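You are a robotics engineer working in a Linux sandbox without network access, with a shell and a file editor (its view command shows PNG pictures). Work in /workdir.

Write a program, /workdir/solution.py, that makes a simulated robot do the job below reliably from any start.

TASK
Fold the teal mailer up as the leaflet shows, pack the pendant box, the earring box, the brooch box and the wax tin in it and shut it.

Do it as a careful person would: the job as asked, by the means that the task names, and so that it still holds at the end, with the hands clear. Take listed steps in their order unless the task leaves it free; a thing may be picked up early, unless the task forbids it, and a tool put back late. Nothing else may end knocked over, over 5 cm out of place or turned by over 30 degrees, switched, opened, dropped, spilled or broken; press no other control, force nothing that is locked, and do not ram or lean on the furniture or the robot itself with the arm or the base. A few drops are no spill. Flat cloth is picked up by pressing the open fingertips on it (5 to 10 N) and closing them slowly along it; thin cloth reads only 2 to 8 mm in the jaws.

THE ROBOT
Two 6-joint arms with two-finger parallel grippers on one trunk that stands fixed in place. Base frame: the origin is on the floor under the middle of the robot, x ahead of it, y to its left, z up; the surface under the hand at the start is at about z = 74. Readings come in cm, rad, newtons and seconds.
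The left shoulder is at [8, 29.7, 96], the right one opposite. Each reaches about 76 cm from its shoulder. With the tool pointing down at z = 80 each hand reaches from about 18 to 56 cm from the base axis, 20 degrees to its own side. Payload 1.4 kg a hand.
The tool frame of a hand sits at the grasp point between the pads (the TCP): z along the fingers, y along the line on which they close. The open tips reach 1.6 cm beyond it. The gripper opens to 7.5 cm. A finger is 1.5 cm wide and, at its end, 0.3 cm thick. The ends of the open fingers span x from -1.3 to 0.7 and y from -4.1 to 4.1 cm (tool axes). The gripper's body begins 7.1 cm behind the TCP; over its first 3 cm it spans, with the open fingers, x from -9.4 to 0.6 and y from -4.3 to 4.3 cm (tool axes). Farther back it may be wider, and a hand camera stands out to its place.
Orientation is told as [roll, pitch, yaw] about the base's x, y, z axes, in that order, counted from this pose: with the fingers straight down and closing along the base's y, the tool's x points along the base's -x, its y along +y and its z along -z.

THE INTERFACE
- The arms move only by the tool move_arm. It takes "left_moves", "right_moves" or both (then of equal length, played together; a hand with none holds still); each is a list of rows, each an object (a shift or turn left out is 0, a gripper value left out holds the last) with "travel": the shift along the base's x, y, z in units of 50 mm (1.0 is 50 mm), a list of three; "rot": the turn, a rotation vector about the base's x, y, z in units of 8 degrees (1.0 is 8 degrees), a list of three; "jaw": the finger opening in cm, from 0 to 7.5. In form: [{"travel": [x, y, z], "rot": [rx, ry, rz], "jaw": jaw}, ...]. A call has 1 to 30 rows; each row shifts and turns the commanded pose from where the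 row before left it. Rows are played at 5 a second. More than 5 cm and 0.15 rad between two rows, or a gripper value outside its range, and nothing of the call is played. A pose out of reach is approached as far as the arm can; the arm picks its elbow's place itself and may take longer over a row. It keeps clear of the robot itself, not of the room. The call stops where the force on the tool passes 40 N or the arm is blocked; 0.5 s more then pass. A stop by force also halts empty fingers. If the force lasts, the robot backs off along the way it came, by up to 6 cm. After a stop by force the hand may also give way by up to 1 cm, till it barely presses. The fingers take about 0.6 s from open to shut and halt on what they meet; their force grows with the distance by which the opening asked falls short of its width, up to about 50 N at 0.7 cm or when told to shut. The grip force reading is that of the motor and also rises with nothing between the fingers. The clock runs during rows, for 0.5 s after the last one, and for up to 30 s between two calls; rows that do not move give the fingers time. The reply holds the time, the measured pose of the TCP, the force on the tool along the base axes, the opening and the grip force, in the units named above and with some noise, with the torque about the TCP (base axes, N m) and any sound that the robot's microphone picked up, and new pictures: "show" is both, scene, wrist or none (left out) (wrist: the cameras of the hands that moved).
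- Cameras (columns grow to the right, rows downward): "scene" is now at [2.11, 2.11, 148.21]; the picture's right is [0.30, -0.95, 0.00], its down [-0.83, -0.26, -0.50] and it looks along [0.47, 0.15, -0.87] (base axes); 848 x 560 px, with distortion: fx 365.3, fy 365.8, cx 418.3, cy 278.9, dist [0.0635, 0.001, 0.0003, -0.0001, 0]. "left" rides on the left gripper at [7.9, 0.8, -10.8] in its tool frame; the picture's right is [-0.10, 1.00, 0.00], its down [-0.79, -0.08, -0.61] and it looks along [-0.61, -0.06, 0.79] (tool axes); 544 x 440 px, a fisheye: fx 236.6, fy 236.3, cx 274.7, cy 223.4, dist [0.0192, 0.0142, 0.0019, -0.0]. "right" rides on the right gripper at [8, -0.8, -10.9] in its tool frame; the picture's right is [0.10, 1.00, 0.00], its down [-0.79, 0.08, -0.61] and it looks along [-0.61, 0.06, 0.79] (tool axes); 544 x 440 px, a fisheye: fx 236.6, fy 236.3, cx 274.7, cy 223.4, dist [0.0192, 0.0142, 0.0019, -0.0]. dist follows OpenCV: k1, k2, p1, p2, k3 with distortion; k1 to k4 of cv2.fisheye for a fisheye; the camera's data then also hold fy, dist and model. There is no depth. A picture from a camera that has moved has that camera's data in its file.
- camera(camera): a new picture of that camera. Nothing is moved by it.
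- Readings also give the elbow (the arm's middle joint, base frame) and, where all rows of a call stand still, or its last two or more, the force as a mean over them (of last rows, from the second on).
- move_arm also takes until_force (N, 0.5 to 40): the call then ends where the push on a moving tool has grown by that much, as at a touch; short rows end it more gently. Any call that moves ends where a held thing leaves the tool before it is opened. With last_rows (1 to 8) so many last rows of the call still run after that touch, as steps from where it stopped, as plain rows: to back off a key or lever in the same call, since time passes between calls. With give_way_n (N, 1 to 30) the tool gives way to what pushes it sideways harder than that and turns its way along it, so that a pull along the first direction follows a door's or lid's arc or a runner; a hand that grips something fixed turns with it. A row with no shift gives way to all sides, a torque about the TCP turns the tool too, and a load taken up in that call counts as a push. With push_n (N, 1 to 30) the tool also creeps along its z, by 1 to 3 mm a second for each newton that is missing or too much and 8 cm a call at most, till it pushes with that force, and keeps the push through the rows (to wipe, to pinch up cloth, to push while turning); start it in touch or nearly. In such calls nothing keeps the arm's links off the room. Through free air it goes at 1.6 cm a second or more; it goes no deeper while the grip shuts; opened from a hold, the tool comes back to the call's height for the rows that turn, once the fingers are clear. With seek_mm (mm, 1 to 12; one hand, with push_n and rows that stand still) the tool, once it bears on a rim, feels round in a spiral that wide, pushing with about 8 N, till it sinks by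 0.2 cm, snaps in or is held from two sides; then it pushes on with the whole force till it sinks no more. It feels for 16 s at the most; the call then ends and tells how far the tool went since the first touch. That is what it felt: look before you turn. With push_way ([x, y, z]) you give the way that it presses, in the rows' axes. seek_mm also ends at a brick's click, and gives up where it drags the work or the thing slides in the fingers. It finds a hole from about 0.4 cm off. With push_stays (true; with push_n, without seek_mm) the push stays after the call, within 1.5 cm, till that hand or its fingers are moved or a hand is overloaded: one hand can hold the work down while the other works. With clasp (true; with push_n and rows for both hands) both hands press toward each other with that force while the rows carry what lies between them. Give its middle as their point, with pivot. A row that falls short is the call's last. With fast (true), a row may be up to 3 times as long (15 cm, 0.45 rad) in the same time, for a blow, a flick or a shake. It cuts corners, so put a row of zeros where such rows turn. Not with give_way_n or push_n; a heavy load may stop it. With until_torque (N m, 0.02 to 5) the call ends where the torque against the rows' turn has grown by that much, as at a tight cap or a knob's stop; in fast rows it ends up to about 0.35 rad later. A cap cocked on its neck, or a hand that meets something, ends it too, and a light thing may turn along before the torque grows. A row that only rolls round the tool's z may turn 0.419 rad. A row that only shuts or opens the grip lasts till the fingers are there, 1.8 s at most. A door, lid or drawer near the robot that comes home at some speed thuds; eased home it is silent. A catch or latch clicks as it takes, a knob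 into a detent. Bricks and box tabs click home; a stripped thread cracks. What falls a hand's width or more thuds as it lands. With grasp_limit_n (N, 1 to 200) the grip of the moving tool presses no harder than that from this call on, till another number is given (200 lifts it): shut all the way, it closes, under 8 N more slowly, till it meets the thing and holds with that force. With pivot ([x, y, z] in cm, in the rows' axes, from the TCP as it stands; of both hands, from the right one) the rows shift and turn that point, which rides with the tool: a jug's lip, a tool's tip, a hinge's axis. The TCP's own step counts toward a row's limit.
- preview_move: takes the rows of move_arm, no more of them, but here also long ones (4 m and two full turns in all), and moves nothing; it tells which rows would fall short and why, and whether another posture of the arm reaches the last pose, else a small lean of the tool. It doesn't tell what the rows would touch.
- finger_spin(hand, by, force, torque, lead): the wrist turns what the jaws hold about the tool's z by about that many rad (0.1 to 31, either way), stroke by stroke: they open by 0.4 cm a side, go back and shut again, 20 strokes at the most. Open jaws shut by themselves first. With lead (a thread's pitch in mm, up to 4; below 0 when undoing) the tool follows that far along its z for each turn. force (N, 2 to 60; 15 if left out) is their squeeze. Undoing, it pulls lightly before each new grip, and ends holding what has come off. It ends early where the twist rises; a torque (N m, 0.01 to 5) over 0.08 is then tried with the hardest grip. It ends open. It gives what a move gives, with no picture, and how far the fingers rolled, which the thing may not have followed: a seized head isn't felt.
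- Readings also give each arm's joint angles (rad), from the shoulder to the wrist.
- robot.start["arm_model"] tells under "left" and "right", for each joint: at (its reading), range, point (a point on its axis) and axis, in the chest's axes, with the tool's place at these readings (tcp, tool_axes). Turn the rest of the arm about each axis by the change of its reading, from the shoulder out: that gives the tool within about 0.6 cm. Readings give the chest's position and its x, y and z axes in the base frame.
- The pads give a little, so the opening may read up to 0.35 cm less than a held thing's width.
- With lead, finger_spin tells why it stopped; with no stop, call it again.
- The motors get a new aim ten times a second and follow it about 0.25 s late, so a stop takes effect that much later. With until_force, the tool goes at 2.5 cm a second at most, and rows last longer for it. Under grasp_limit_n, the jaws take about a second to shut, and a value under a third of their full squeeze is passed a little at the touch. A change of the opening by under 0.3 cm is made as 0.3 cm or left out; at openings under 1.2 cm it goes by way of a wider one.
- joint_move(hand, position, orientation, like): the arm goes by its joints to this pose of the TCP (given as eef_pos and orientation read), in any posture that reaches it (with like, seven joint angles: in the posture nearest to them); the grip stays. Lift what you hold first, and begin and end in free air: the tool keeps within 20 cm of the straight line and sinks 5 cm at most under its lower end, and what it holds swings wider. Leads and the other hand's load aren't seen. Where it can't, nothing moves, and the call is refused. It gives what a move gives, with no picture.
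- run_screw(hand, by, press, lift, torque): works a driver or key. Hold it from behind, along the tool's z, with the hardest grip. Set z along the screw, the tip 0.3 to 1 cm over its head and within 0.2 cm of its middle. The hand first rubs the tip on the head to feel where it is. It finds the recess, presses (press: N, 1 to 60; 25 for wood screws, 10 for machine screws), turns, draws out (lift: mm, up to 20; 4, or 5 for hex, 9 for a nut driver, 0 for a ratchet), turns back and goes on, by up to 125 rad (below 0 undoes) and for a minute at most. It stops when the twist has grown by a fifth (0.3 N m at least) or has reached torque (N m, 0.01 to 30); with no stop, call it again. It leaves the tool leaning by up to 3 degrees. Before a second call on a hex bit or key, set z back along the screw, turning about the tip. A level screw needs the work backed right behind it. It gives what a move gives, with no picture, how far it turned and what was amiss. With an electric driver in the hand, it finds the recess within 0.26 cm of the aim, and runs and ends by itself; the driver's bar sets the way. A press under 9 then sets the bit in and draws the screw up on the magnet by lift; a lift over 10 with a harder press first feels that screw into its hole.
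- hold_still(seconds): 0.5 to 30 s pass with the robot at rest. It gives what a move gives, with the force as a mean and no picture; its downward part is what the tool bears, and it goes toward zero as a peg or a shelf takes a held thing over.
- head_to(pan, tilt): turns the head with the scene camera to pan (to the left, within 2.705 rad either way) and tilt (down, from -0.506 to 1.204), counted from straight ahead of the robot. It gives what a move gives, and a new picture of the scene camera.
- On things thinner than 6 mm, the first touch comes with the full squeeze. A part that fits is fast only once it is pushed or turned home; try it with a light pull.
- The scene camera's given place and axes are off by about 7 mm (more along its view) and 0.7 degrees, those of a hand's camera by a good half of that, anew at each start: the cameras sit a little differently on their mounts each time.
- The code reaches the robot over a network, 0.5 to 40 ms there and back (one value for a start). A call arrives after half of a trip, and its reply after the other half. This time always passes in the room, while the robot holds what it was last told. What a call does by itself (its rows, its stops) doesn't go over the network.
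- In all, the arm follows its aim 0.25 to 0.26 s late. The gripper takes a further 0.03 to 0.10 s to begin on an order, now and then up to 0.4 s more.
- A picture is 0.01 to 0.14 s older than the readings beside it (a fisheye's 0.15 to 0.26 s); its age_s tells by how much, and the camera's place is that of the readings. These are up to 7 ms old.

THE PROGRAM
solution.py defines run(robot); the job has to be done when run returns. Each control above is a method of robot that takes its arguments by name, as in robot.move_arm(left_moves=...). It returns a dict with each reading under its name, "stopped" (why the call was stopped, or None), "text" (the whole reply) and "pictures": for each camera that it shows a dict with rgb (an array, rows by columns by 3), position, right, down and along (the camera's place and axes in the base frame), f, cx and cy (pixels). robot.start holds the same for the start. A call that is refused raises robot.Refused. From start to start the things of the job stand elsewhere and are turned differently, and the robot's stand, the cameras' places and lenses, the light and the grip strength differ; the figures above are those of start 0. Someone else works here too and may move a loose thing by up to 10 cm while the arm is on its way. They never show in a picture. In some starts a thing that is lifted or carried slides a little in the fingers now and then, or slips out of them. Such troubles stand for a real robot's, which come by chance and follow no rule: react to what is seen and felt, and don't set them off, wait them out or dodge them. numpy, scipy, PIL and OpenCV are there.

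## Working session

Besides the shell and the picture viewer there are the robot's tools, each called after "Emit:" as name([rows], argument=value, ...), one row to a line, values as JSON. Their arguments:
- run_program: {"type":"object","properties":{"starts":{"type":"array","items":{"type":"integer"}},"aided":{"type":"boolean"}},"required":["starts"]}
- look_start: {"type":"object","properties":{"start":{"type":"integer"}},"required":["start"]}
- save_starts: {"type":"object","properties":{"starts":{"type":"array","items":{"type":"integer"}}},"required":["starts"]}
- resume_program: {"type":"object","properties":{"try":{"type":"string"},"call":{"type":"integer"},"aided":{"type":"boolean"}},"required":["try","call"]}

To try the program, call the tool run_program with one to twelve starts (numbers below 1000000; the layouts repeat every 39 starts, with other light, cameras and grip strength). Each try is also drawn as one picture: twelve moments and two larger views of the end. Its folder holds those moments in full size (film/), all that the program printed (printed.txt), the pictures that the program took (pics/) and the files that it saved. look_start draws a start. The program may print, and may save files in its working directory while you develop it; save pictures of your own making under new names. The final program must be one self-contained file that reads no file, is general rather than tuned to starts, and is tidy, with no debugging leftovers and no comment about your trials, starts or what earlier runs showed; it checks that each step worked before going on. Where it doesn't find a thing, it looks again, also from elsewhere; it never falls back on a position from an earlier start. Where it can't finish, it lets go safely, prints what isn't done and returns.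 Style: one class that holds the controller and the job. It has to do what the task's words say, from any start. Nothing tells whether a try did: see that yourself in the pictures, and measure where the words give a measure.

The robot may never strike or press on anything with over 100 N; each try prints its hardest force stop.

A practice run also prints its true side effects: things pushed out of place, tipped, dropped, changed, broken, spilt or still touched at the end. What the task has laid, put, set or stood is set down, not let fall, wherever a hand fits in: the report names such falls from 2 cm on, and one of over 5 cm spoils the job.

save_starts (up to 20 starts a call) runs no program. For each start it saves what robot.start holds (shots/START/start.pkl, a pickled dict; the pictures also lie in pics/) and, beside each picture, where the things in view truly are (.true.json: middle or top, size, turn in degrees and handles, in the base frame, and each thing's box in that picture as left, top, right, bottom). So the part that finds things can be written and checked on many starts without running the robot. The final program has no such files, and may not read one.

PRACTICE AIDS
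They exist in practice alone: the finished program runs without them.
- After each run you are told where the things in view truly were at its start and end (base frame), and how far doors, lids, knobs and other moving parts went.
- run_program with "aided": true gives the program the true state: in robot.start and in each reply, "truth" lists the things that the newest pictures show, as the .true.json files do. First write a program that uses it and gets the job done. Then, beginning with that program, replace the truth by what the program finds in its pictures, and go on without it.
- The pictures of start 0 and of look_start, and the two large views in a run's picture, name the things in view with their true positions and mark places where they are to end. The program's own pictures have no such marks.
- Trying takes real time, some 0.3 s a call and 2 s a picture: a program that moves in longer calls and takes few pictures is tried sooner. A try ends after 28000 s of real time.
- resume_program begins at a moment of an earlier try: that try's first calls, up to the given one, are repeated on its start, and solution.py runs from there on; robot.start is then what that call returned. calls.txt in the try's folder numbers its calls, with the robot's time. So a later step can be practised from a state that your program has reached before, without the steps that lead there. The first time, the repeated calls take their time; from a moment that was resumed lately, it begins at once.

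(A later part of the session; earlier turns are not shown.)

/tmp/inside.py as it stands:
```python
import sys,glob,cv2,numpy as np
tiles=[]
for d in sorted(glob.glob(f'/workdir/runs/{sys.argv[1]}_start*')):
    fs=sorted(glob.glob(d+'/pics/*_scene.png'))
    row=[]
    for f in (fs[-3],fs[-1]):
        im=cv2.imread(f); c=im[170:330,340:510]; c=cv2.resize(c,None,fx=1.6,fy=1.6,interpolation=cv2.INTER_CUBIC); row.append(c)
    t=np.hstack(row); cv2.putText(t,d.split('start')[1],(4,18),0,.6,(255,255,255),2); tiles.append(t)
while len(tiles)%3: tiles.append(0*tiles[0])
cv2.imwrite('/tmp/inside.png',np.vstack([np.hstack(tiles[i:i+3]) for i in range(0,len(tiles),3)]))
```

Emit:
run_program(starts=[287,288,289,290,291,292,293,294,295,296,297,298])

```text
start 287: the program ran to its end; ended at 1263 s after 572 calls; force stops 0; side effects: none; picture: runs/142_start287/film.png
truly, at the start (base frame, cm): teal mailer middle [34.8, 2.5, 74.1], turned -80.0 degrees; pendant box middle [47.0, 28.4, 74.9], turned 131.0 degrees; teal mailer inside top [35.2, 2.6, 74.3], turned -80.0 degrees; earring box middle [37.7, -24.8, 74.9], turned -14.0 degrees; brooch box middle [46.9, -18.5, 74.9], turned -90.0 degrees; wax tin middle [55.0, 23.8, 74.8], turned -82.0 degrees; teal mailer right front ear middle [29.2, -9.4, 74.1], turned to -0.0 degrees (shut 90.0, open 0.0); teal mailer front wall middle [27.2, 1.1, 74.1], turned to 0.0 degrees (shut 90.0, open 0.0); teal mailer right outer wall middle [36.9, -8.8, 74.1], turned to -0.0 degrees (shut 90.0, open 0.0); teal mailer right wall top middle [37.4, -11.8, 74.1], turned to -0.0 degrees (shut 90.0, open 0.0); teal mailer right inner wall middle [38.0, -14.6, 74.1], turned to -0.0 degrees (shut 90.0, open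 0.0); teal mailer right back ear middle [44.3, -6.7, 74.1], turned to 0.0 degrees (shut 90.0, open 0.0); teal mailer left front ear middle [25.3, 11.7, 74.1], turned to -0.0 degrees (shut 90.0, open 0.0); teal mailer back wall middle [42.5, 3.9, 74.1], turned to -0.0 degrees (shut 90.0, open 0.0); teal mailer left outer wall middle [32.7, 13.8, 74.1], turned to -0.0 degrees (shut 90.0, open 0.0); teal mailer right lid wing middle [51.8, -4.2, 74.1], turned to 0.0 degrees (shut 90.0, open 0.0)
truly, at the end (base frame, cm): teal mailer left wall top middle [42.2, 9.8, 79.4], turned to 91.5 degrees (shut 90.0, open 0.0); teal mailer left outer wall middle [42.2, 10.2, 76.8], turned to 89.5 degrees (shut 90.0, open 0.0); teal mailer left inner wall middle [42.2, 9.5, 76.9], turned to 87.7 degrees (shut 90.0, open 0.0); teal mailer left lid wing middle [42.3, 9.1, 77.3], turned to 88.8 degrees (shut 90.0, open 0.0); teal mailer right wall top middle [42.8, -7.2, 79.4], turned to 93.4 degrees (shut 90.0, open 0.0); teal mailer right outer wall middle [42.8, -7.5, 76.8], turned to 89.5 degrees (shut 90.0, open 0.0); teal mailer right inner wall middle [42.8, -6.8, 76.8], turned to 85.9 degrees (shut 90.0, open 0.0); teal mailer right lid wing middle [42.8, -6.4, 77.3], turned to 88.8 degrees (shut 90.0, open 0.0); teal mailer front wall middle [37.3, 1.1, 76.8], turned to 89.1 degrees (shut 90.0, open 0.0); teal mailer lid middle [42.5, 1.3, 79.2], turned to 91.2 degrees (shut 90.0, open 0.0); teal mailer back wall middle [47.6, 1.5, 76.8], turned to 91.4 degrees (shut 90.0, open 0.0)
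truly, parts that move: teal mailer right front ear turns from 90 (shut) to 0 (open) degrees: -0 at the start, -16.8 to 138.2 on the way, 89.4 at the end; teal mailer front wall turns from 90 (shut) to 0 (open) degrees: 0 at the start, -0.1 to 142.3 on the way, 89.1 at the end; teal mailer right outer wall turns from 90 (shut) to 0 (open) degrees: -0 at the start, -0 to 90.4 on the way, 89.5 at the end; teal mailer right wall top turns from 90 (shut) to 0 (open) degrees: -0 at the start, -0 to 105.2 on the way, 93.4 at the end; teal mailer right inner wall turns from 90 (shut) to 0 (open) degrees: -0 at the start, -2.2 to 110.5 on the way, 85.9 at the end; teal mailer right back ear turns from 90 (shut) to 0 (open) degrees: 0 at the start, -1.1 to 138.4 on the way, 89.4 at the end; teal mailer left front ear turns from 90 (shut) to 0 (open) degrees: -0 at the start, -16.8 to 139.7 on the way, 89.4 at the end; teal mailer back wall turns from 90 (shut) to 0 (open) degrees: -0 at the start, -0.1 to 91.5 on the way, 91.4 at the end
While trying to lay the things ready: the jaws missed the wax tin.
The mailer is folded, packed and shut.

start 288: the program ran to its end; ended at 1274 s after 584 calls; force stops 0; side effects: none; picture: runs/142_start288/film.png
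truly, at the start (base frame, cm): teal mailer middle [30.8, -2.0, 74.1], turned -82.0 degrees; pendant box middle [39.5, 24.4, 74.9], turned -26.0 degrees; teal mailer inside top [31.2, -1.9, 74.3], turned -82.0 degrees; earring box middle [64.4, -26.7, 74.9], turned -37.0 degrees; brooch box middle [55.3, -11.0, 74.9], turned -93.0 degrees; wax tin middle [47.3, 21.4, 74.8], turned 23.0 degrees; teal mailer right wall top middle [32.8, -16.3, 74.1], turned to -0.0 degrees (shut 90.0, open 0.0); teal mailer right inner wall middle [33.2, -19.2, 74.1], turned to -0.0 degrees (shut 90.0, open 0.0); teal mailer right outer wall middle [32.4, -13.3, 74.1], turned to -0.0 degrees (shut 90.0, open 0.0); teal mailer right back ear middle [39.9, -11.5, 74.1], turned to 0.0 degrees (shut 90.0, open 0.0); teal mailer right front ear middle [24.7, -13.6, 74.1], turned to -0.0 degrees (shut 90.0, open 0.0); teal mailer right lid wing middle [47.5, -9.4, 74.1], turned to 0.0 degrees (shut 90.0, open 0.0); teal mailer back wall middle [38.6, -0.9, 74.1], turned to -0.0 degrees (shut 90.0, open 0.0); teal mailer left inner wall middle [28.5, 15.3, 74.1], turned to -0.0 degrees (shut 90.0, open 0.0); teal mailer left wall top middle [28.9, 12.4, 74.1], turned to -0.0 degrees (shut 90.0, open 0.0); teal mailer left outer wall middle [29.3, 9.4, 74.1], turned to -0.0 degrees (shut 90.0, open 0.0)
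truly, at the end (base frame, cm): teal mailer left wall top middle [41.2, 9.3, 79.4], turned to 92.1 degrees (shut 90.0, open 0.0); teal mailer left outer wall middle [41.2, 9.7, 76.8], turned to 89.5 degrees (shut 90.0, open 0.0); teal mailer left inner wall middle [41.2, 8.9, 76.9], turned to 87.1 degrees (shut 90.0, open 0.0); teal mailer right wall top middle [40.6, -7.7, 79.4], turned to 93.0 degrees (shut 90.0, open 0.0); teal mailer left lid wing middle [41.2, 8.5, 77.3], turned to 88.8 degrees (shut 90.0, open 0.0); teal mailer right outer wall middle [40.6, -8.0, 76.8], turned to 89.5 degrees (shut 90.0, open 0.0); teal mailer right inner wall middle [40.7, -7.3, 76.8], turned to 86.3 degrees (shut 90.0, open 0.0); teal mailer right lid wing middle [40.7, -6.9, 77.3], turned to 88.8 degrees (shut 90.0, open 0.0); teal mailer front wall middle [35.7, 1.0, 76.8], turned to 89.1 degrees (shut 90.0, open 0.0); teal mailer lid middle [41.0, 0.8, 79.2], turned to 91.3 degrees (shut 90.0, open 0.0); teal mailer back wall middle [46.0, 0.6, 76.8], turned to 91.4 degrees (shut 90.0, open 0.0)
truly, parts that move: teal mailer right wall top turns from 90 (shut) to 0 (open) degrees: -0 at the start, -0 to 99.7 on the way, 93 at the end; teal mailer right inner wall turns from 90 (shut) to 0 (open) degrees: -0 at the start, -0 to 111.2 on the way, 86.3 at the end; teal mailer right outer wall turns from 90 (shut) to 0 (open) degrees: -0 at the start, -0 to 90.4 on the way, 89.5 at the end; teal mailer right back ear turns from 90 (shut) to 0 (open) degrees: 0 at the start, -7.1 to 138.1 on the way, 89.4 at the end; teal mailer right front ear turns from 90 (shut) to 0 (open) degrees: -0 at the start, -12.5 to 140 on the way, 89.4 at the end; teal mailer right lid wing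 turns from 90 (shut) to 0 (open) degrees: 0 at the start, 0 to 144.3 on the way, 88.8 at the end; teal mailer back wall turns from 90 (shut) to 0 (open) degrees: -0 at the start, -0.1 to 91.5 on the way, 91.4 at the end; teal mailer left inner wall turns from 90 (shut) to 0 (open) degrees: -0 at the start, -3.4 to 110 on the way, 87.1 at the end
The mailer is folded, packed and shut.

start 289: the program ran to its end; ended at 1285 s after 581 calls; force stops 0; side effects: none; picture: runs/142_start289/film.png
truly, at the start (base frame, cm): teal mailer middle [39.5, -14.7, 74.1], turned -102.0 degrees; pendant box middle [50.4, 12.4, 74.9], turned -29.0 degrees; teal mailer inside top [39.9, -14.8, 74.3], turned -102.0 degrees; earring box middle [56.0, -33.9, 74.9], turned -128.0 degrees; brooch box middle [53.3, -41.4, 74.9], turned 95.0 degrees; wax tin middle [55.1, 22.8, 74.8], turned 141.0 degrees; teal mailer right front ear middle [29.8, -23.7, 74.1], turned to -0.0 degrees (shut 90.0, open 0.0); teal mailer right wall top middle [36.5, -28.9, 74.1], turned to -0.0 degrees (shut 90.0, open 0.0); teal mailer right outer wall middle [37.1, -26.0, 74.1], turned to -0.0 degrees (shut 90.0, open 0.0); teal mailer right inner wall middle [35.9, -31.8, 74.1], turned to -0.0 degrees (shut 90.0, open 0.0); teal mailer front wall middle [31.9, -13.2, 74.1], turned to 0.0 degrees (shut 90.0, open 0.0); teal mailer right back ear middle [44.8, -26.8, 74.1], turned to 0.0 degrees (shut 90.0, open 0.0); teal mailer back wall middle [47.1, -16.3, 74.1], turned to -0.0 degrees (shut 90.0, open 0.0); teal mailer right lid wing middle [52.7, -27.3, 74.1], turned to 0.0 degrees (shut 90.0, open 0.0); teal mailer left front ear middle [34.2, -2.7, 74.1], turned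 to -0.0 degrees (shut 90.0, open 0.0); teal mailer left outer wall middle [41.8, -3.5, 74.1], turned to -0.0 degrees (shut 90.0, open 0.0)
truly, at the end (base frame, cm): teal mailer right wall top middle [43.7, -8.0, 79.4], turned to 91.6 degrees (shut 90.0, open 0.0); teal mailer left wall top middle [42.6, 9.0, 79.4], turned to 92.3 degrees (shut 90.0, open 0.0); teal mailer right outer wall middle [43.7, -8.4, 76.8], turned to 89.5 degrees (shut 90.0, open 0.0); teal mailer left outer wall middle [42.5, 9.3, 76.8], turned to 89.5 degrees (shut 90.0, open 0.0); teal mailer right inner wall middle [43.7, -7.6, 76.9], turned to 87.6 degrees (shut 90.0, open 0.0); teal mailer right lid wing middle [43.7, -7.2, 77.3], turned to 88.8 degrees (shut 90.0, open 0.0); teal mailer left inner wall middle [42.6, 8.6, 76.9], turned to 86.9 degrees (shut 90.0, open 0.0); teal mailer left lid wing middle [42.7, 8.2, 77.3], turned to 88.8 degrees (shut 90.0, open 0.0); teal mailer front wall middle [38.0, 0.1, 76.8], turned to 89.1 degrees (shut 90.0, open 0.0); teal mailer lid middle [43.2, 0.5, 79.2], turned to 91.3 degrees (shut 90.0, open 0.0); teal mailer back wall middle [48.2, 0.8, 76.8], turned to 91.4 degrees (shut 90.0, open 0.0)
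truly, parts that move: teal mailer right front ear turns from 90 (shut) to 0 (open) degrees: -0 at the start, -10.1 to 141.6 on the way, 89.4 at the end; teal mailer right wall top turns from 90 (shut) to 0 (open) degrees: -0 at the start, -0 to 100 on the way, 91.6 at the end; teal mailer right outer wall turns from 90 (shut) to 0 (open) degrees: -0 at the start, -0 to 90.5 on the way, 89.5 at the end; teal mailer right inner wall turns from 90 (shut) to 0 (open) degrees: -0 at the start, -1.2 to 111.1 on the way, 87.6 at the end; teal mailer front wall turns from 90 (shut) to 0 (open) degrees: 0 at the start, 0 to 139.5 on the way, 89.1 at the end; teal mailer right back ear turns from 90 (shut) to 0 (open) degrees: 0 at the start, -1.2 to 138.7 on the way, 89.4 at the end; teal mailer back wall turns from 90 (shut) to 0 (open) degrees: -0 at the start, -0.1 to 91.5 on the way, 91.4 at the end; teal mailer right lid wing turns from 90 (shut) to 0 (open) degrees: 0 at the start, 0 to 145.1 on the way, 88.8 at the end
While trying to pack the brooch box: a move was cut short (stopped in row 11 (right hand): the held thing left the tool; the commanded pose is now the measured one).
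The mailer is folded, packed and shut.

start 290: the program ran to its end; ended at 1422 s after 651 calls; force stops 0; side effects: none; picture: runs/142_start290/film.png
truly, at the start (base frame, cm): teal mailer middle [28.9, 11.1, 74.1], turned -119.0 degrees; pendant box middle [22.5, 32.2, 74.9], turned 115.0 degrees; teal mailer inside top [29.2, 10.9, 74.3], turned -119.0 degrees; earring box middle [42.9, -29.2, 74.9], turned -37.0 degrees; brooch box middle [32.9, -21.6, 74.9], turned 106.0 degrees; wax tin middle [29.9, 33.5, 74.8], turned -177.0 degrees; teal mailer left wall top middle [35.8, 23.9, 74.1], turned to -0.0 degrees (shut 90.0, open 0.0); teal mailer left inner wall middle [37.2, 26.4, 74.1], turned to -0.0 degrees (shut 90.0, open 0.0); teal mailer left outer wall middle [34.4, 21.2, 74.1], turned to -0.0 degrees (shut 90.0, open 0.0); teal mailer right back ear middle [30.5, -1.9, 74.1], turned to 0.0 degrees (shut 90.0, open 0.0); teal mailer right lid wing middle [37.9, -4.7, 74.1], turned to 0.0 degrees (shut 90.0, open 0.0); teal mailer left back ear middle [40.7, 16.9, 74.1], turned to 0.0 degrees (shut 90.0, open 0.0); teal mailer left front ear middle [27.3, 24.2, 74.1], turned to -0.0 degrees (shut 90.0, open 0.0); teal mailer right wall top middle [22.0, -1.6, 74.1], turned to -0.0 degrees (shut 90.0, open 0.0); teal mailer right inner wall middle [20.6, -4.1, 74.1], turned to -0.0 degrees (shut 90.0, open 0.0); teal mailer right outer wall middle [23.4, 1.0, 74.1], turned to -0.0 degrees (shut 90.0, open 0.0)
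truly, at the end (base frame, cm): teal mailer left wall top middle [40.4, 7.2, 79.4], turned to 93.8 degrees (shut 90.0, open 0.0); teal mailer right wall top middle [41.5, -9.8, 79.4], turned to 92.3 degrees (shut 90.0, open 0.0); teal mailer left outer wall middle [40.4, 7.5, 76.8], turned to 89.5 degrees (shut 90.0, open 0.0); teal mailer left inner wall middle [40.4, 6.8, 76.8], turned to 85.4 degrees (shut 90.0, open 0.0); teal mailer right outer wall middle [41.6, -10.2, 76.8], turned to 89.5 degrees (shut 90.0, open 0.0); teal mailer left lid wing middle [40.5, 6.4, 77.3], turned to 88.8 degrees (shut 90.0, open 0.0); teal mailer right inner wall middle [41.5, -9.5, 76.9], turned to 86.9 degrees (shut 90.0, open 0.0); teal mailer right lid wing middle [41.5, -9.1, 77.3], turned to 88.8 degrees (shut 90.0, open 0.0); teal mailer front wall middle [35.8, -1.7, 76.8], turned to 89.1 degrees (shut 90.0, open 0.0); teal mailer lid middle [41.0, -1.3, 79.2], turned to 91.3 degrees (shut 90.0, open 0.0); teal mailer back wall middle [46.0, -1.0, 76.8], turned to 91.4 degrees (shut 90.0, open 0.0)
truly, parts that move: teal mailer left wall top turns from 90 (shut) to 0 (open) degrees: -0 at the start, -0.4 to 107.2 on the way, 93.8 at the end; teal mailer left inner wall turns from 90 (shut) to 0 (open) degrees: -0 at the start, -3.3 to 101.6 on the way, 85.4 at the end; teal mailer left outer wall turns from 90 (shut) to 0 (open) degrees: -0 at the start, -0 to 90.5 on the way, 89.5 at the end; teal mailer right back ear turns from 90 (shut) to 0 (open) degrees: 0 at the start, -1.2 to 136.8 on the way, 89.4 at the end; teal mailer right lid wing turns from 90 (shut) to 0 (open) degrees: 0 at the start, -2.8 to 145.1 on the way, 88.8 at the end; teal mailer left back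 ear turns from 90 (shut) to 0 (open) degrees: 0 at the start, -7.3 to 139.8 on the way, 89.4 at the end; teal mailer left front ear turns from 90 (shut) to 0 (open) degrees: -0 at the start, -15.3 to 139.1 on the way, 89.4 at the end; teal mailer right wall top turns from 90 (shut) to 0 (open) degrees: -0 at the start, -0.1 to 101.7 on the way, 92.3 at the end
While trying to pack the brooch box: the brooch box is not where it was.
The mailer is folded, packed and shut.

start 291: the program ran to its end; ended at 1255 s after 574 calls; force stops 0; side effects: none; picture: runs/142_start291/film.png
truly, at the start (base frame, cm): teal mailer middle [44.3, -3.0, 74.1], turned -78.0 degrees; pendant box middle [49.3, 19.7, 74.9], turned 70.0 degrees; teal mailer inside top [44.7, -2.9, 74.3], turned -78.0 degrees; earring box middle [69.6, -16.2, 74.9], turned -169.0 degrees; brooch box middle [72.5, -34.2, 74.9], turned 2.0 degrees; wax tin middle [65.4, 15.3, 74.8], turned 79.0 degrees; teal mailer right front ear middle [39.0, -15.0, 74.1], turned to -0.0 degrees (shut 90.0, open 0.0); teal mailer front wall middle [36.7, -4.5, 74.1], turned to 0.0 degrees (shut 90.0, open 0.0); teal mailer right outer wall middle [46.7, -14.2, 74.1], turned to -0.0 degrees (shut 90.0, open 0.0); teal mailer right wall top middle [47.3, -17.2, 74.1], turned to -0.0 degrees (shut 90.0, open 0.0); teal mailer right inner wall middle [47.9, -20.0, 74.1], turned to -0.0 degrees (shut 90.0, open 0.0); teal mailer left front ear middle [34.7, 6.0, 74.1], turned to -0.0 degrees (shut 90.0, open 0.0); teal mailer right back ear middle [54.0, -11.9, 74.1], turned to 0.0 degrees (shut 90.0, open 0.0); teal mailer back wall middle [52.0, -1.4, 74.1], turned to -0.0 degrees (shut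 90.0, open 0.0); teal mailer left outer wall middle [42.0, 8.3, 74.1], turned to -0.0 degrees (shut 90.0, open 0.0); teal mailer left wall top middle [41.4, 11.2, 74.1], turned to -0.0 degrees (shut 90.0, open 0.0)
truly, at the end (base frame, cm): teal mailer left wall top middle [41.1, 9.2, 79.4], turned to 91.9 degrees (shut 90.0, open 0.0); teal mailer right wall top middle [42.1, -7.9, 79.4], turned to 94.3 degrees (shut 90.0, open 0.0); teal mailer left outer wall middle [41.1, 9.5, 76.8], turned to 89.5 degrees (shut 90.0, open 0.0); teal mailer right outer wall middle [42.1, -8.2, 76.8], turned to 89.5 degrees (shut 90.0, open 0.0); teal mailer left inner wall middle [41.2, 8.8, 76.9], turned to 87.3 degrees (shut 90.0, open 0.0); teal mailer left lid wing middle [41.2, 8.4, 77.3], turned to 88.8 degrees (shut 90.0, open 0.0); teal mailer right inner wall middle [42.0, -7.5, 76.8], turned to 84.9 degrees (shut 90.0, open 0.0); teal mailer right lid wing middle [42.1, -7.1, 77.3], turned to 88.8 degrees (shut 90.0, open 0.0); teal mailer front wall middle [36.4, 0.4, 76.8], turned to 89.0 degrees (shut 90.0, open 0.0); teal mailer lid middle [41.6, 0.7, 79.2], turned to 91.2 degrees (shut 90.0, open 0.0); teal mailer back wall middle [46.7, 0.9, 76.8], turned to 91.4 degrees (shut 90.0, open 0.0)
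truly, parts that move: teal mailer right front ear turns from 90 (shut) to 0 (open) degrees: -0 at the start, -8.2 to 140 on the way, 89.4 at the end; teal mailer front wall turns from 90 (shut) to 0 (open) degrees: 0 at the start, 0 to 138.6 on the way, 89 at the end; teal mailer right outer wall turns from 90 (shut) to 0 (open) degrees: -0 at the start, -0 to 90.5 on the way, 89.5 at the end; teal mailer right wall top turns from 90 (shut) to 0 (open) degrees: -0 at the start, -0 to 107.5 on the way, 94.3 at the end; teal mailer right inner wall turns from 90 (shut) to 0 (open) degrees: -0 at the start, -3.3 to 107.1 on the way, 84.9 at the end; teal mailer left front ear turns from 90 (shut) to 0 (open) degrees: -0 at the start, -8.2 to 138.8 on the way, 89.4 at the end; teal mailer right back ear turns from 90 (shut) to 0 (open) degrees: 0 at the start, -7.9 to 138.8 on the way, 89.4 at the end; teal mailer back wall turns from 90 (shut) to 0 (open) degrees: -0 at the start, -0.1 to 91.5 on the way, 91.4 at the end
The mailer is folded, packed and shut.

start 292: the program ran to its end; ended at 1267 s after 581 calls; force stops 0; side effects: none; picture: runs/142_start292/film.png
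truly, at the start (base frame, cm): teal mailer middle [46.2, 3.2, 74.1], turned -65.0 degrees; pendant box middle [50.7, 24.5, 74.9], turned -162.0 degrees; teal mailer inside top [46.6, 3.4, 74.3], turned -65.0 degrees; earring box middle [51.5, -26.8, 74.9], turned 140.0 degrees; brooch box middle [61.1, -23.5, 74.9], turned -170.0 degrees; wax tin middle [59.7, 30.5, 74.8], turned 99.0 degrees; teal mailer right front ear middle [43.9, -9.7, 74.1], turned to -0.0 degrees (shut 90.0, open 0.0); teal mailer front wall middle [39.2, -0.1, 74.1], turned to 0.0 degrees (shut 90.0, open 0.0); teal mailer right outer wall middle [51.1, -7.2, 74.1], turned to -0.0 degrees (shut 90.0, open 0.0); teal mailer right wall top middle [52.4, -9.9, 74.1], turned to -0.0 degrees (shut 90.0, open 0.0); teal mailer right inner wall middle [53.6, -12.5, 74.1], turned to -0.0 degrees (shut 90.0, open 0.0); teal mailer left front ear middle [34.7, 9.7, 74.1], turned to -0.0 degrees (shut 90.0, open 0.0); teal mailer right back ear middle [57.7, -3.2, 74.1], turned to 0.0 degrees (shut 90.0, open 0.0); teal mailer left outer wall middle [41.4, 13.6, 74.1], turned to -0.0 degrees (shut 90.0, open 0.0); teal mailer back wall middle [53.3, 6.6, 74.1], turned to -0.0 degrees (shut 90.0, open 0.0); teal mailer left wall top middle [40.1, 16.3, 74.1], turned to -0.0 degrees (shut 90.0, open 0.0)
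truly, at the end (base frame, cm): teal mailer left wall top middle [41.6, 8.5, 79.4], turned to 91.8 degrees (shut 90.0, open 0.0); teal mailer right wall top middle [42.1, -8.5, 79.4], turned to 94.1 degrees (shut 90.0, open 0.0); teal mailer left outer wall middle [41.6, 8.8, 76.8], turned to 89.5 degrees (shut 90.0, open 0.0); teal mailer right outer wall middle [42.1, -8.9, 76.8], turned to 89.5 degrees (shut 90.0, open 0.0); teal mailer left inner wall middle [41.6, 8.1, 76.9], turned to 87.4 degrees (shut 90.0, open 0.0); teal mailer left lid wing middle [41.7, 7.7, 77.3], turned to 88.8 degrees (shut 90.0, open 0.0); teal mailer right inner wall middle [42.1, -8.2, 76.8], turned to 85.1 degrees (shut 90.0, open 0.0); teal mailer right lid wing middle [42.2, -7.8, 77.3], turned to 88.8 degrees (shut 90.0, open 0.0); teal mailer front wall middle [36.7, -0.2, 76.8], turned to 89.2 degrees (shut 90.0, open 0.0); teal mailer lid middle [41.9, 0.0, 79.2], turned to 91.3 degrees (shut 90.0, open 0.0); teal mailer back wall middle [47.0, 0.1, 76.8], turned to 91.3 degrees (shut 90.0, open 0.0)
truly, parts that move: teal mailer right front ear turns from 90 (shut) to 0 (open) degrees: -0 at the start, -18.8 to 138.8 on the way, 89.4 at the end; teal mailer front wall turns from 90 (shut) to 0 (open) degrees: 0 at the start, 0 to 143 on the way, 89.2 at the end; teal mailer right outer wall turns from 90 (shut) to 0 (open) degrees: -0 at the start, -0 to 90.4 on the way, 89.5 at the end; teal mailer right wall top turns from 90 (shut) to 0 (open) degrees: -0 at the start, -0.1 to 105.9 on the way, 94.1 at the end; teal mailer right inner wall turns from 90 (shut) to 0 (open) degrees: -0 at the start, -1.8 to 109.4 on the way, 85.1 at the end; teal mailer left front ear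 turns from 90 (shut) to 0 (open) degrees: -0 at the start, -18.8 to 139.7 on the way, 89.4 at the end; teal mailer right back ear turns from 90 (shut) to 0 (open) degrees: 0 at the start, -7.9 to 139.6 on the way, 89.4 at the end; teal mailer left outer wall turns from 90 (shut) to 0 (open) degrees: -0 at the start, -0 to 90.5 on the way, 89.5 at the end
The mailer is folded, packed and shut.

start 293: the program ran to its end; ended at 1216 s after 555 calls; force stops 0; side effects: none; picture: runs/142_start293/film.png
truly, at the start (base frame, cm): teal mailer middle [37.1, -6.4, 74.1], turned -100.0 degrees; pendant box middle [47.5, 18.0, 74.9], turned 100.0 degrees; teal mailer inside top [37.5, -6.5, 74.3], turned -100.0 degrees; earring box middle [53.0, -32.7, 74.9], turned 78.0 degrees; brooch box middle [46.4, -37.9, 74.9], turned -95.0 degrees; wax tin middle [54.7, 19.5, 74.8], turned 1.0 degrees; teal mailer right inner wall middle [34.1, -23.5, 74.1], turned to -0.0 degrees (shut 90.0, open 0.0); teal mailer right wall top middle [34.6, -20.7, 74.1], turned to -0.0 degrees (shut 90.0, open 0.0); teal mailer right outer wall middle [35.1, -17.7, 74.1], turned to -0.0 degrees (shut 90.0, open 0.0); teal mailer right back ear middle [42.8, -18.3, 74.1], turned to 0.0 degrees (shut 90.0, open 0.0); teal mailer right front ear middle [27.7, -15.6, 74.1], turned to -0.0 degrees (shut 90.0, open 0.0); teal mailer right lid wing middle [50.7, -18.6, 74.1], turned to 0.0 degrees (shut 90.0, open 0.0); teal mailer back wall middle [44.8, -7.8, 74.1], turned to -0.0 degrees (shut 90.0, open 0.0); teal mailer front wall middle [29.5, -5.1, 74.1], turned to 0.0 degrees (shut 90.0, open 0.0); teal mailer lid middle [52.3, -9.1, 74.1], turned to -0.0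 degrees (shut 90.0, open 0.0); teal mailer tuck flap middle [59.5, -10.4, 74.1], turned to -0.0 degrees (shut 90.0, open 0.0)
truly, at the end (base frame, cm): teal mailer left wall top middle [41.5, 8.3, 79.4], turned to 92.7 degrees (shut 90.0, open 0.0); teal mailer right wall top middle [41.7, -8.7, 79.4], turned to 93.2 degrees (shut 90.0, open 0.0); teal mailer left outer wall middle [41.5, 8.7, 76.8], turned to 89.5 degrees (shut 90.0, open 0.0); teal mailer left inner wall middle [41.5, 8.0, 76.8], turned to 86.5 degrees (shut 90.0, open 0.0); teal mailer left lid wing middle [41.5, 7.6, 77.3], turned to 88.8 degrees (shut 90.0, open 0.0); teal mailer right outer wall middle [41.7, -9.0, 76.8], turned to 89.5 degrees (shut 90.0, open 0.0); teal mailer right inner wall middle [41.7, -8.3, 76.8], turned to 86.0 degrees (shut 90.0, open 0.0); teal mailer right lid wing middle [41.7, -7.9, 77.3], turned to 88.8 degrees (shut 90.0, open 0.0); teal mailer front wall middle [36.4, -0.3, 76.8], turned to 89.1 degrees (shut 90.0, open 0.0); teal mailer lid middle [41.6, -0.2, 79.2], turned to 91.2 degrees (shut 90.0, open 0.0)
truly, parts that move: teal mailer right inner wall turns from 90 (shut) to 0 (open) degrees: -0 at the start, -3.7 to 111.2 on the way, 86 at the end; teal mailer right wall top turns from 90 (shut) to 0 (open) degrees: -0 at the start, -0 to 106.9 on the way, 93.2 at the end; teal mailer right outer wall turns from 90 (shut) to 0 (open) degrees: -0 at the start, -0 to 90.5 on the way, 89.5 at the end; teal mailer right back ear turns from 90 (shut) to 0 (open) degrees: 0 at the start, -7.3 to 139.4 on the way, 89.4 at the end; teal mailer right front ear turns from 90 (shut) to 0 (open) degrees: -0 at the start, -22.9 to 141.2 on the way, 89.4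 at the end; teal mailer right lid wing turns from 90 (shut) to 0 (open) degrees: 0 at the start, 0 to 143.5 on the way, 88.8 at the end; teal mailer back wall turns from 90 (shut) to 0 (open) degrees: -0 at the start, -0.1 to 91.5 on the way, 91.4 at the end; teal mailer front wall turns from 90 (shut) to 0 (open) degrees: 0 at the start, -0.1 to 144.5 on the way, 89.1 at the end
The mailer is folded, packed and shut.

start 294: the program ran to its end; ended at 1258 s after 577 calls; force stops 2, the hardest at 40 N; side effects: none; picture: runs/142_start294/film.png
truly, at the start (base frame, cm): teal mailer middle [45.2, 6.9, 74.1], turned -126.0 degrees; pendant box middle [38.2, 22.6, 74.9], turned 39.0 degrees; teal mailer inside top [45.5, 6.7, 74.3], turned -126.0 degrees; earring box middle [48.8, -18.7, 74.9], turned -97.0 degrees; brooch box middle [42.6, -25.7, 74.9], turned 96.0 degrees; wax tin middle [44.8, 32.5, 74.8], turned -37.0 degrees; teal mailer right inner wall middle [35.0, -7.1, 74.1], turned to -0.0 degrees (shut 90.0, open 0.0); teal mailer front wall middle [38.9, 11.5, 74.1], turned to 0.0 degrees (shut 90.0, open 0.0); teal mailer right wall top middle [36.7, -4.8, 74.1], turned to -0.0 degrees (shut 90.0, open 0.0); teal mailer left front ear middle [45.2, 20.1, 74.1], turned to -0.0 degrees (shut 90.0, open 0.0); teal mailer right outer wall middle [38.4, -2.4, 74.1], turned to -0.0 degrees (shut 90.0, open 0.0); teal mailer right front ear middle [32.7, 2.7, 74.1], turned to -0.0 degrees (shut 90.0, open 0.0); teal mailer right back ear middle [45.1, -6.2, 74.1], turned to 0.0 degrees (shut 90.0, open 0.0); teal mailer left outer wall middle [51.9, 16.3, 74.1], turned to -0.0 degrees (shut 90.0, open 0.0); teal mailer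 left wall top middle [53.6, 18.7, 74.1], turned to -0.0 degrees (shut 90.0, open 0.0); teal mailer left inner wall middle [55.3, 21.0, 74.1], turned to -0.0 degrees (shut 90.0, open 0.0)
truly, at the end (base frame, cm): teal mailer left wall top middle [41.6, 7.4, 79.4], turned to 92.9 degrees (shut 90.0, open 0.0); teal mailer right wall top middle [41.0, -9.7, 79.4], turned to 92.6 degrees (shut 90.0, open 0.0); teal mailer left outer wall middle [41.7, 7.7, 76.8], turned to 89.5 degrees (shut 90.0, open 0.0); teal mailer right outer wall middle [41.0, -10.0, 76.8], turned to 89.5 degrees (shut 90.0, open 0.0); teal mailer left inner wall middle [41.6, 7.0, 76.8], turned to 86.4 degrees (shut 90.0, open 0.0); teal mailer left lid wing middle [41.7, 6.6, 77.3], turned to 88.8 degrees (shut 90.0, open 0.0); teal mailer right inner wall middle [41.0, -9.3, 76.9], turned to 86.6 degrees (shut 90.0, open 0.0); teal mailer right lid wing middle [41.1, -8.9, 77.3], turned to 88.8 degrees (shut 90.0, open 0.0); teal mailer front wall middle [36.2, -1.0, 76.8], turned to 89.2 degrees (shut 90.0, open 0.0); teal mailer lid middle [41.4, -1.2, 79.2], turned to 91.1 degrees (shut 90.0, open 0.0); teal mailer back wall middle [46.4, -1.3, 76.8], turned to 91.3 degrees (shut 90.0, open 0.0)
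truly, parts that move: teal mailer right inner wall turns from 90 (shut) to 0 (open) degrees: -0 at the start, -0.5 to 109.9 on the way, 86.6 at the end; teal mailer front wall turns from 90 (shut) to 0 (open) degrees: 0 at the start, 0 to 143.9 on the way, 89.2 at the end; teal mailer right wall top turns from 90 (shut) to 0 (open) degrees: -0 at the start, -0.1 to 100.9 on the way, 92.6 at the end; teal mailer left front ear turns from 90 (shut) to 0 (open) degrees: -0 at the start, -21.2 to 143.3 on the way, 89.4 at the end; teal mailer right outer wall turns from 90 (shut) to 0 (open) degrees: -0 at the start, -0 to 90.5 on the way, 89.5 at the end; teal mailer right front ear turns from 90 (shut) to 0 (open) degrees: -0 at the start, -21.2 to 141.6 on the way, 89.4 at the end; teal mailer right back ear turns from 90 (shut) to 0 (open) degrees: 0 at the start, -1.1 to 135.6 on the way, 89.4 at the end; teal mailer left outer wall turns from 90 (shut) to 0 (open) degrees: -0 at the start, -0 to 90.5 on the way, 89.5 at the end
While trying to lift the front wall: a move was cut short (stopped in row 3 (right hand): the force on the tool passed its limit at 40 N (the readings are from after the stop); the commanded pose is now the measured one).
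While trying to raise the front wall: a move was cut short (stopped in row 21 (right hand): the force on the tool passed its limit at 40 N (the readings are from after the stop); the commanded pose is now the measured one).
The mailer is folded, packed and shut.

start 295: the program ran to its end; ended at 1254 s after 576 calls; force stops 0; side effects: none; picture: runs/142_start295/film.png
truly, at the start (base frame, cm): teal mailer middle [30.1, -8.2, 74.1], turned -119.0 degrees; pendant box middle [59.4, 13.1, 74.9], turned -78.0 degrees; teal mailer inside top [30.4, -8.4, 74.3], turned -119.0 degrees; earring box middle [30.3, -30.0, 74.9], turned -106.0 degrees; brooch box middle [46.1, -34.0, 74.9], turned 160.0 degrees; wax tin middle [45.9, 13.2, 74.8], turned -96.0 degrees; teal mailer right back ear middle [31.7, -21.3, 74.1], turned to 0.0 degrees (shut 90.0, open 0.0); teal mailer right lid wing middle [39.1, -24.1, 74.1], turned to 0.0 degrees (shut 90.0, open 0.0); teal mailer right outer wall middle [24.6, -18.4, 74.1], turned to -0.0 degrees (shut 90.0, open 0.0); teal mailer back wall middle [37.0, -12.0, 74.1], turned to -0.0 degrees (shut 90.0, open 0.0); teal mailer right wall top middle [23.2, -21.0, 74.1], turned to -0.0 degrees (shut 90.0, open 0.0); teal mailer lid middle [43.7, -15.6, 74.1], turned to -0.0 degrees (shut 90.0, open 0.0); teal mailer right inner wall middle [21.8, -23.5, 74.1], turned to -0.0 degrees (shut 90.0, open 0.0); teal mailer right front ear middle [18.2, -14.0, 74.1], turned to -0.0 degrees (shut 90.0, open 0.0); teal mailer tuck flap middle [50.1, -19.1, 74.1], turned to -0.0 degrees (shut 90.0, open 0.0); teal mailer front wall middle [23.3, -4.5, 74.1], turned to 0.0 degrees (shut 90.0, open 0.0)
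truly, at the end (base frame, cm): teal mailer left wall top middle [41.3, 8.9, 79.4], turned to 92.9 degrees (shut 90.0, open 0.0); teal mailer right wall top middle [41.7, -8.2, 79.4], turned to 93.6 degrees (shut 90.0, open 0.0); teal mailer left outer wall middle [41.3, 9.2, 76.8], turned to 89.5 degrees (shut 90.0, open 0.0); teal mailer left inner wall middle [41.3, 8.5, 76.8], turned to 86.3 degrees (shut 90.0, open 0.0); teal mailer left lid wing middle [41.3, 8.1, 77.3], turned to 88.8 degrees (shut 90.0, open 0.0); teal mailer right outer wall middle [41.7, -8.5, 76.8], turned to 89.5 degrees (shut 90.0, open 0.0); teal mailer right inner wall middle [41.7, -7.8, 76.8], turned to 85.6 degrees (shut 90.0, open 0.0); teal mailer right lid wing middle [41.8, -7.4, 77.3], turned to 88.8 degrees (shut 90.0, open 0.0); teal mailer front wall middle [36.3, 0.2, 76.8], turned to 89.1 degrees (shut 90.0, open 0.0); teal mailer lid middle [41.5, 0.4, 79.2], turned to 91.3 degrees (shut 90.0, open 0.0); teal mailer back wall middle [46.6, 0.5, 76.8], turned to 91.4 degrees (shut 90.0, open 0.0)
truly, parts that move: teal mailer right back ear turns from 90 (shut) to 0 (open) degrees: 0 at the start, -7.8 to 137.6 on the way, 89.4 at the end; teal mailer right lid wing turns from 90 (shut) to 0 (open) degrees: 0 at the start, 0 to 142.4 on the way, 88.8 at the end; teal mailer right outer wall turns from 90 (shut) to 0 (open) degrees: -0 at the start, -0 to 90.4 on the way, 89.5 at the end; teal mailer back wall turns from 90 (shut) to 0 (open) degrees: -0 at the start, -0.1 to 91.5 on the way, 91.4 at the end; teal mailer right wall top turns from 90 (shut) to 0 (open) degrees: -0 at the start, -0 to 101.2 on the way, 93.6 at the end; teal mailer lid turns from 90 (shut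) to 0 (open) degrees: -0 at the start, -4.3 to 91.3 on the way, 91.3 at the end; teal mailer right inner wall turns from 90 (shut) to 0 (open) degrees: -0 at the start, -0 to 106.9 on the way, 85.6 at the end; teal mailer right front ear turns from 90 (shut) to 0 (open) degrees: -0 at the start, -18 to 140.2 on the way, 89.4 at the end
The mailer is folded, packed and shut.

start 296: the program ran to its end; ended at 1197 s after 544 calls; force stops 0; side effects: none; picture: runs/142_start296/film.png
truly, at the start (base frame, cm): teal mailer middle [34.3, -7.9, 74.1], turned -63.0 degrees; pendant box middle [52.7, 18.6, 74.9], turned 149.0 degrees; teal mailer inside top [34.6, -7.8, 74.3], turned -63.0 degrees; earring box middle [50.2, -28.3, 74.9], turned -82.0 degrees; brooch box middle [35.8, -34.6, 74.9], turned -32.0 degrees; wax tin middle [40.1, 14.9, 74.8], turned 71.0 degrees; teal mailer right front ear middle [32.3, -21.0, 74.1], turned to -0.0 degrees (shut 90.0, open 0.0); teal mailer right inner wall middle [42.1, -23.4, 74.1], turned to -0.0 degrees (shut 90.0, open 0.0); teal mailer right wall top middle [40.8, -20.9, 74.1], turned to -0.0 degrees (shut 90.0, open 0.0); teal mailer right outer wall middle [39.5, -18.2, 74.1], turned to -0.0 degrees (shut 90.0, open 0.0); teal mailer front wall middle [27.3, -11.5, 74.1], turned to 0.0 degrees (shut 90.0, open 0.0); teal mailer right back ear middle [45.9, -14.0, 74.1], turned to 0.0 degrees (shut 90.0, open 0.0); teal mailer back wall middle [41.2, -4.4, 74.1], turned to -0.0 degrees (shut 90.0, open 0.0); teal mailer right lid wing middle [52.4, -9.5, 74.1], turned to 0.0 degrees (shut 90.0, open 0.0); teal mailer left front ear middle [22.6, -1.9, 74.1], turned to -0.0 degrees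 (shut 90.0, open 0.0); teal mailer left outer wall middle [29.0, 2.3, 74.1], turned to -0.0 degrees (shut 90.0, open 0.0)
truly, at the end (base frame, cm): teal mailer left wall top middle [41.2, 10.1, 79.4], turned to 92.3 degrees (shut 90.0, open 0.0); teal mailer left outer wall middle [41.2, 10.4, 76.8], turned to 89.5 degrees (shut 90.0, open 0.0); teal mailer left inner wall middle [41.2, 9.7, 76.9], turned to 87.0 degrees (shut 90.0, open 0.0); teal mailer left lid wing middle [41.2, 9.3, 77.3], turned to 88.8 degrees (shut 90.0, open 0.0); teal mailer right wall top middle [41.4, -7.0, 79.4], turned to 93.3 degrees (shut 90.0, open 0.0); teal mailer right outer wall middle [41.4, -7.3, 76.8], turned to 89.5 degrees (shut 90.0, open 0.0); teal mailer right inner wall middle [41.4, -6.6, 76.8], turned to 85.9 degrees (shut 90.0, open 0.0); teal mailer right lid wing middle [41.4, -6.2, 77.3], turned to 88.8 degrees (shut 90.0, open 0.0); teal mailer front wall middle [36.1, 1.5, 76.8], turned to 89.1 degrees (shut 90.0, open 0.0); teal mailer tuck flap middle [36.4, 1.5, 76.7], turned to 88.2 degrees (shut 90.0, open 0.0); teal mailer lid middle [41.3, 1.6, 79.2], turned to 91.3 degrees (shut 90.0, open 0.0); teal mailer back wall middle [46.3, 1.6, 76.8], turned to 91.4 degrees (shut 90.0, open 0.0)
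truly, parts that move: teal mailer right front ear turns from 90 (shut) to 0 (open) degrees: -0 at the start, -15.1 to 140.2 on the way, 89.4 at the end; teal mailer right inner wall turns from 90 (shut) to 0 (open) degrees: -0 at the start, -3.2 to 110.2 on the way, 85.9 at the end; teal mailer right wall top turns from 90 (shut) to 0 (open) degrees: -0 at the start, -0 to 103.9 on the way, 93.3 at the end; teal mailer right outer wall turns from 90 (shut) to 0 (open) degrees: -0 at the start, -0 to 90.5 on the way, 89.5 at the end; teal mailer front wall turns from 90 (shut) to 0 (open) degrees: 0 at the start, -0.1 to 141.9 on the way, 89.1 at the end; teal mailer right back ear turns from 90 (shut) to 0 (open) degrees: 0 at the start, -7.5 to 141.3 on the way, 89.4 at the end; teal mailer back wall turns from 90 (shut) to 0 (open) degrees: -0 at the start, -0.1 to 91.5 on the way, 91.4 at the end; teal mailer right lid wing turns from 90 (shut) to 0 (open) degrees: 0 at the start, 0 to 142.6 on the way, 88.8 at the end
The mailer is folded, packed and shut.

start 297: the program ran to its end; ended at 1204 s after 558 calls; force stops 0; side effects: none; picture: runs/142_start297/film.png
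truly, at the start (base frame, cm): teal mailer middle [35.1, 5.5, 74.1], turned -96.0 degrees; pendant box middle [50.3, 32.9, 74.9], turned 136.0 degrees; teal mailer inside top [35.5, 5.4, 74.3], turned -96.0 degrees; earring box middle [44.7, -25.2, 74.9], turned 145.0 degrees; brooch box middle [57.3, -12.4, 74.9], turned 22.0 degrees; wax tin middle [60.9, 15.7, 74.8], turned 94.0 degrees; teal mailer left inner wall middle [37.1, 22.8, 74.1], turned to -0.0 degrees (shut 90.0, open 0.0); teal mailer left wall top middle [36.7, 19.9, 74.1], turned to -0.0 degrees (shut 90.0, open 0.0); teal mailer left outer wall middle [36.4, 16.9, 74.1], turned to -0.0 degrees (shut 90.0, open 0.0); teal mailer left front ear middle [28.7, 17.0, 74.1], turned to -0.0 degrees (shut 90.0, open 0.0); teal mailer left back ear middle [43.9, 15.3, 74.1], turned to 0.0 degrees (shut 90.0, open 0.0); teal mailer right inner wall middle [33.2, -11.8, 74.1], turned to -0.0 degrees (shut 90.0, open 0.0); teal mailer right wall top middle [33.5, -8.9, 74.1], turned to -0.0 degrees (shut 90.0, open 0.0); teal mailer right outer wall middle [33.9, -5.9, 74.1], turned to -0.0 degrees (shut 90.0, open 0.0); teal mailer front wall middle [27.4, 6.3, 74.1], turned to 0.0 degrees (shut 90.0, open 0.0); teal mailer left lid wing middle [51.6, 13.3, 74.1], turned to 0.0 degrees (shut 90.0, open 0.0)
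truly, at the end (base frame, cm): teal mailer left wall top middle [41.1, 9.7, 79.4], turned to 91.6 degrees (shut 90.0, open 0.0); teal mailer left outer wall middle [41.1, 10.0, 76.8], turned to 89.5 degrees (shut 90.0, open 0.0); teal mailer left inner wall middle [41.1, 9.3, 76.9], turned to 87.7 degrees (shut 90.0, open 0.0); teal mailer left lid wing middle [41.1, 8.9, 77.3], turned to 88.8 degrees (shut 90.0, open 0.0); teal mailer right wall top middle [40.6, -7.3, 79.4], turned to 93.7 degrees (shut 90.0, open 0.0); teal mailer right outer wall middle [40.6, -7.7, 76.8], turned to 89.5 degrees (shut 90.0, open 0.0); teal mailer right inner wall middle [40.7, -7.0, 76.8], turned to 85.5 degrees (shut 90.0, open 0.0); teal mailer right lid wing middle [40.7, -6.6, 77.3], turned to 88.8 degrees (shut 90.0, open 0.0); teal mailer front wall middle [35.7, 1.3, 76.8], turned to 89.1 degrees (shut 90.0, open 0.0); teal mailer tuck flap middle [36.0, 1.3, 76.7], turned to 88.3 degrees (shut 90.0, open 0.0); teal mailer lid middle [40.9, 1.2, 79.2], turned to 91.3 degrees (shut 90.0, open 0.0); teal mailer back wall middle [45.9, 1.0, 76.8], turned to 91.4 degrees (shut 90.0, open 0.0)
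truly, parts that move: teal mailer left inner wall turns from 90 (shut) to 0 (open) degrees: -0 at the start, -0.7 to 110.7 on the way, 87.7 at the end; teal mailer left wall top turns from 90 (shut) to 0 (open) degrees: -0 at the start, -0 to 101.5 on the way, 91.6 at the end; teal mailer left outer wall turns from 90 (shut) to 0 (open) degrees: -0 at the start, -0 to 90.5 on the way, 89.5 at the end; teal mailer left front ear turns from 90 (shut) to 0 (open) degrees: -0 at the start, -20.4 to 142.8 on the way, 89.4 at the end; teal mailer left back ear turns from 90 (shut) to 0 (open) degrees: 0 at the start, -1.3 to 139.9 on the way, 89.4 at the end; teal mailer right inner wall turns from 90 (shut) to 0 (open) degrees: -0 at the start, -0 to 108.8 on the way, 85.5 at the end; teal mailer right wall top turns from 90 (shut) to 0 (open) degrees: -0 at the start, -0 to 99.3 on the way, 93.7 at the end; teal mailer right outer wall turns from 90 (shut) to 0 (open) degrees: -0 at the start, -0 to 90.5 on the way, 89.5 at the end
The mailer is folded, packed and shut.

start 298: the program ran to its end; ended at 1273 s after 573 calls; force stops 0; side effects: none; picture: runs/142_start298/film.png
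truly, at the start (base frame, cm): teal mailer middle [48.5, -7.5, 74.1], turned -120.0 degrees; pendant box middle [40.8, 12.9, 74.9], turned -33.0 degrees; teal mailer inside top [48.9, -7.7, 74.3], turned -120.0 degrees; earring box middle [53.0, -31.8, 74.9], turned 4.0 degrees; brooch box middle [65.1, -35.3, 74.9], turned 82.0 degrees; wax tin middle [63.5, 15.2, 74.8], turned -159.0 degrees; teal mailer left front ear middle [47.2, 5.7, 74.1], turned to -0.0 degrees (shut 90.0, open 0.0); teal mailer front wall middle [41.8, -3.6, 74.1], turned to 0.0 degrees (shut 90.0, open 0.0); teal mailer right front ear middle [36.5, -13.0, 74.1], turned to -0.0 degrees (shut 90.0, open 0.0); teal mailer right inner wall middle [39.9, -22.6, 74.1], turned to -0.0 degrees (shut 90.0, open 0.0); teal mailer right wall top middle [41.3, -20.0, 74.1], turned to -0.0 degrees (shut 90.0, open 0.0); teal mailer left outer wall middle [54.2, 2.5, 74.1], turned to -0.0 degrees (shut 90.0, open 0.0); teal mailer right outer wall middle [42.8, -17.4, 74.1], turned to -0.0 degrees (shut 90.0, open 0.0); teal mailer left wall top middle [55.7, 5.1, 74.1], turned to -0.0 degrees (shut 90.0, open 0.0); teal mailer left inner wall middle [57.1, 7.6, 74.1], turned to -0.0 degrees (shut 90.0, open 0.0); teal mailer right back ear middle [49.8, -20.6, 74.1], turned to 0.0 degrees (shut 90.0, open 0.0)
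truly, at the end (base frame, cm): teal mailer left wall top middle [39.9, 10.6, 79.4], turned to 92.5 degrees (shut 90.0, open 0.0); teal mailer left outer wall middle [39.9, 10.9, 76.8], turned to 89.5 degrees (shut 90.0, open 0.0); teal mailer left inner wall middle [40.0, 10.2, 76.9], turned to 86.7 degrees (shut 90.0, open 0.0); teal mailer left lid wing middle [40.0, 9.8, 77.3], turned to 88.8 degrees (shut 90.0, open 0.0); teal mailer right wall top middle [41.5, -6.4, 79.4], turned to 93.4 degrees (shut 90.0, open 0.0); teal mailer right outer wall middle [41.5, -6.7, 76.8], turned to 89.5 degrees (shut 90.0, open 0.0); teal mailer right inner wall middle [41.4, -6.0, 76.8], turned to 85.8 degrees (shut 90.0, open 0.0); teal mailer right lid wing middle [41.5, -5.6, 77.3], turned to 88.8 degrees (shut 90.0, open 0.0); teal mailer front wall middle [35.5, 1.6, 76.8], turned to 89.1 degrees (shut 90.0, open 0.0); teal mailer lid middle [40.7, 2.1, 79.2], turned to 91.3 degrees (shut 90.0, open 0.0); teal mailer back wall middle [45.8, 2.5, 76.8], turned to 91.4 degrees (shut 90.0, open 0.0)
truly, parts that move: teal mailer left front ear turns from 90 (shut) to 0 (open) degrees: -0 at the start, -13.4 to 137.7 on the way, 89.4 at the end; teal mailer front wall turns from 90 (shut) to 0 (open) degrees: 0 at the start, 0 to 141.1 on the way, 89.1 at the end; teal mailer right front ear turns from 90 (shut) to 0 (open) degrees: -0 at the start, -13.4 to 139.5 on the way, 89.4 at the end; teal mailer right inner wall turns from 90 (shut) to 0 (open) degrees: -0 at the start, -3.8 to 110.7 on the way, 85.8 at the end; teal mailer right wall top turns from 90 (shut) to 0 (open) degrees: -0 at the start, -0 to 109.3 on the way, 93.4 at the end; teal mailer left outer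 wall turns from 90 (shut) to 0 (open) degrees: -0 at the start, -0 to 90.4 on the way, 89.5 at the end; teal mailer right outer wall turns from 90 (shut) to 0 (open) degrees: -0 at the start, -0 to 90.5 on the way, 89.5 at the end; teal mailer left wall top turns from 90 (shut) to 0 (open) degrees: -0 at the start, -0.1 to 98.4 on the way, 92.5 at the end
The mailer is folded, packed and shut.
```

```bash
cd /workdir; python /tmp/inside.py 142; cmp solution.py runs/142_start298/solution.py && echo same; grep -H "While trying\|Not done" runs/{134,135,142}_start*/printed.txt | cut -c1-150
```

```text
same
runs/134_start267/printed.txt:While trying to lay the things ready: a move was cut short (stopped in row 6 (right hand): the held thing left the tool;
runs/134_start268/printed.txt:While trying to pack the pendant box: a move was cut short (stopped in row 4 (left hand): the held thing left the tool; 
runs/134_start269/printed.txt:While trying to pack the brooch box: the jaws missed the brooch box.
runs/134_start270/printed.txt:While trying to pack the brooch box: a move was cut short (stopped in row 14 (right hand): the held thing left the tool;
runs/135_start278/printed.txt:While trying to lay the things ready: the jaws missed the pendant box.
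runs/135_start278/printed.txt:While trying to raise the front wall: a move was cut short (stopped in row 20 (right hand): the force on the tool passed
runs/135_start279/printed.txt:While trying to lift the front wall: a move was cut short (stopped in row 3 (right hand): the force on the tool passed i
runs/135_start279/printed.txt:While trying to raise the front wall: a move was cut short (stopped in row 20 (right hand): the force on the tool passed
runs/135_start280/printed.txt:While trying to pack the pendant box: the pendant box is not where it was.
runs/135_start281/printed.txt:While trying to lay the things ready: a move was cut short (stopped in row 8 (left hand): the held thing left the tool; 
runs/135_start284/printed.txt:While trying to lift the front wall: a move was cut short (stopped in row 7 (right hand): the force on the tool passed i
runs/135_start286/printed.txt:While trying to lay the things ready: the jaws missed the earring box.
runs/135_start286/printed.txt:While trying to lay the things ready: a move was cut short (out of reach).
runs/142_start287/printed.txt:While trying to lay the things ready: the jaws missed the wax tin.
runs/142_start289/printed.txt:While trying to pack the brooch box: a move was cut short (stopped in row 11 (right hand): the held thing left the tool;
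runs/142_start290/printed.txt:While trying to pack the brooch box: the brooch box is not where it was.
runs/142_start294/printed.txt:While trying to lift the front wall: a move was cut short (stopped in row 3 (right hand): the force on the tool passed i
runs/142_start294/printed.txt:While trying to raise the front wall: a move was cut short (stopped in row 21 (right hand): the force on the tool passed
```

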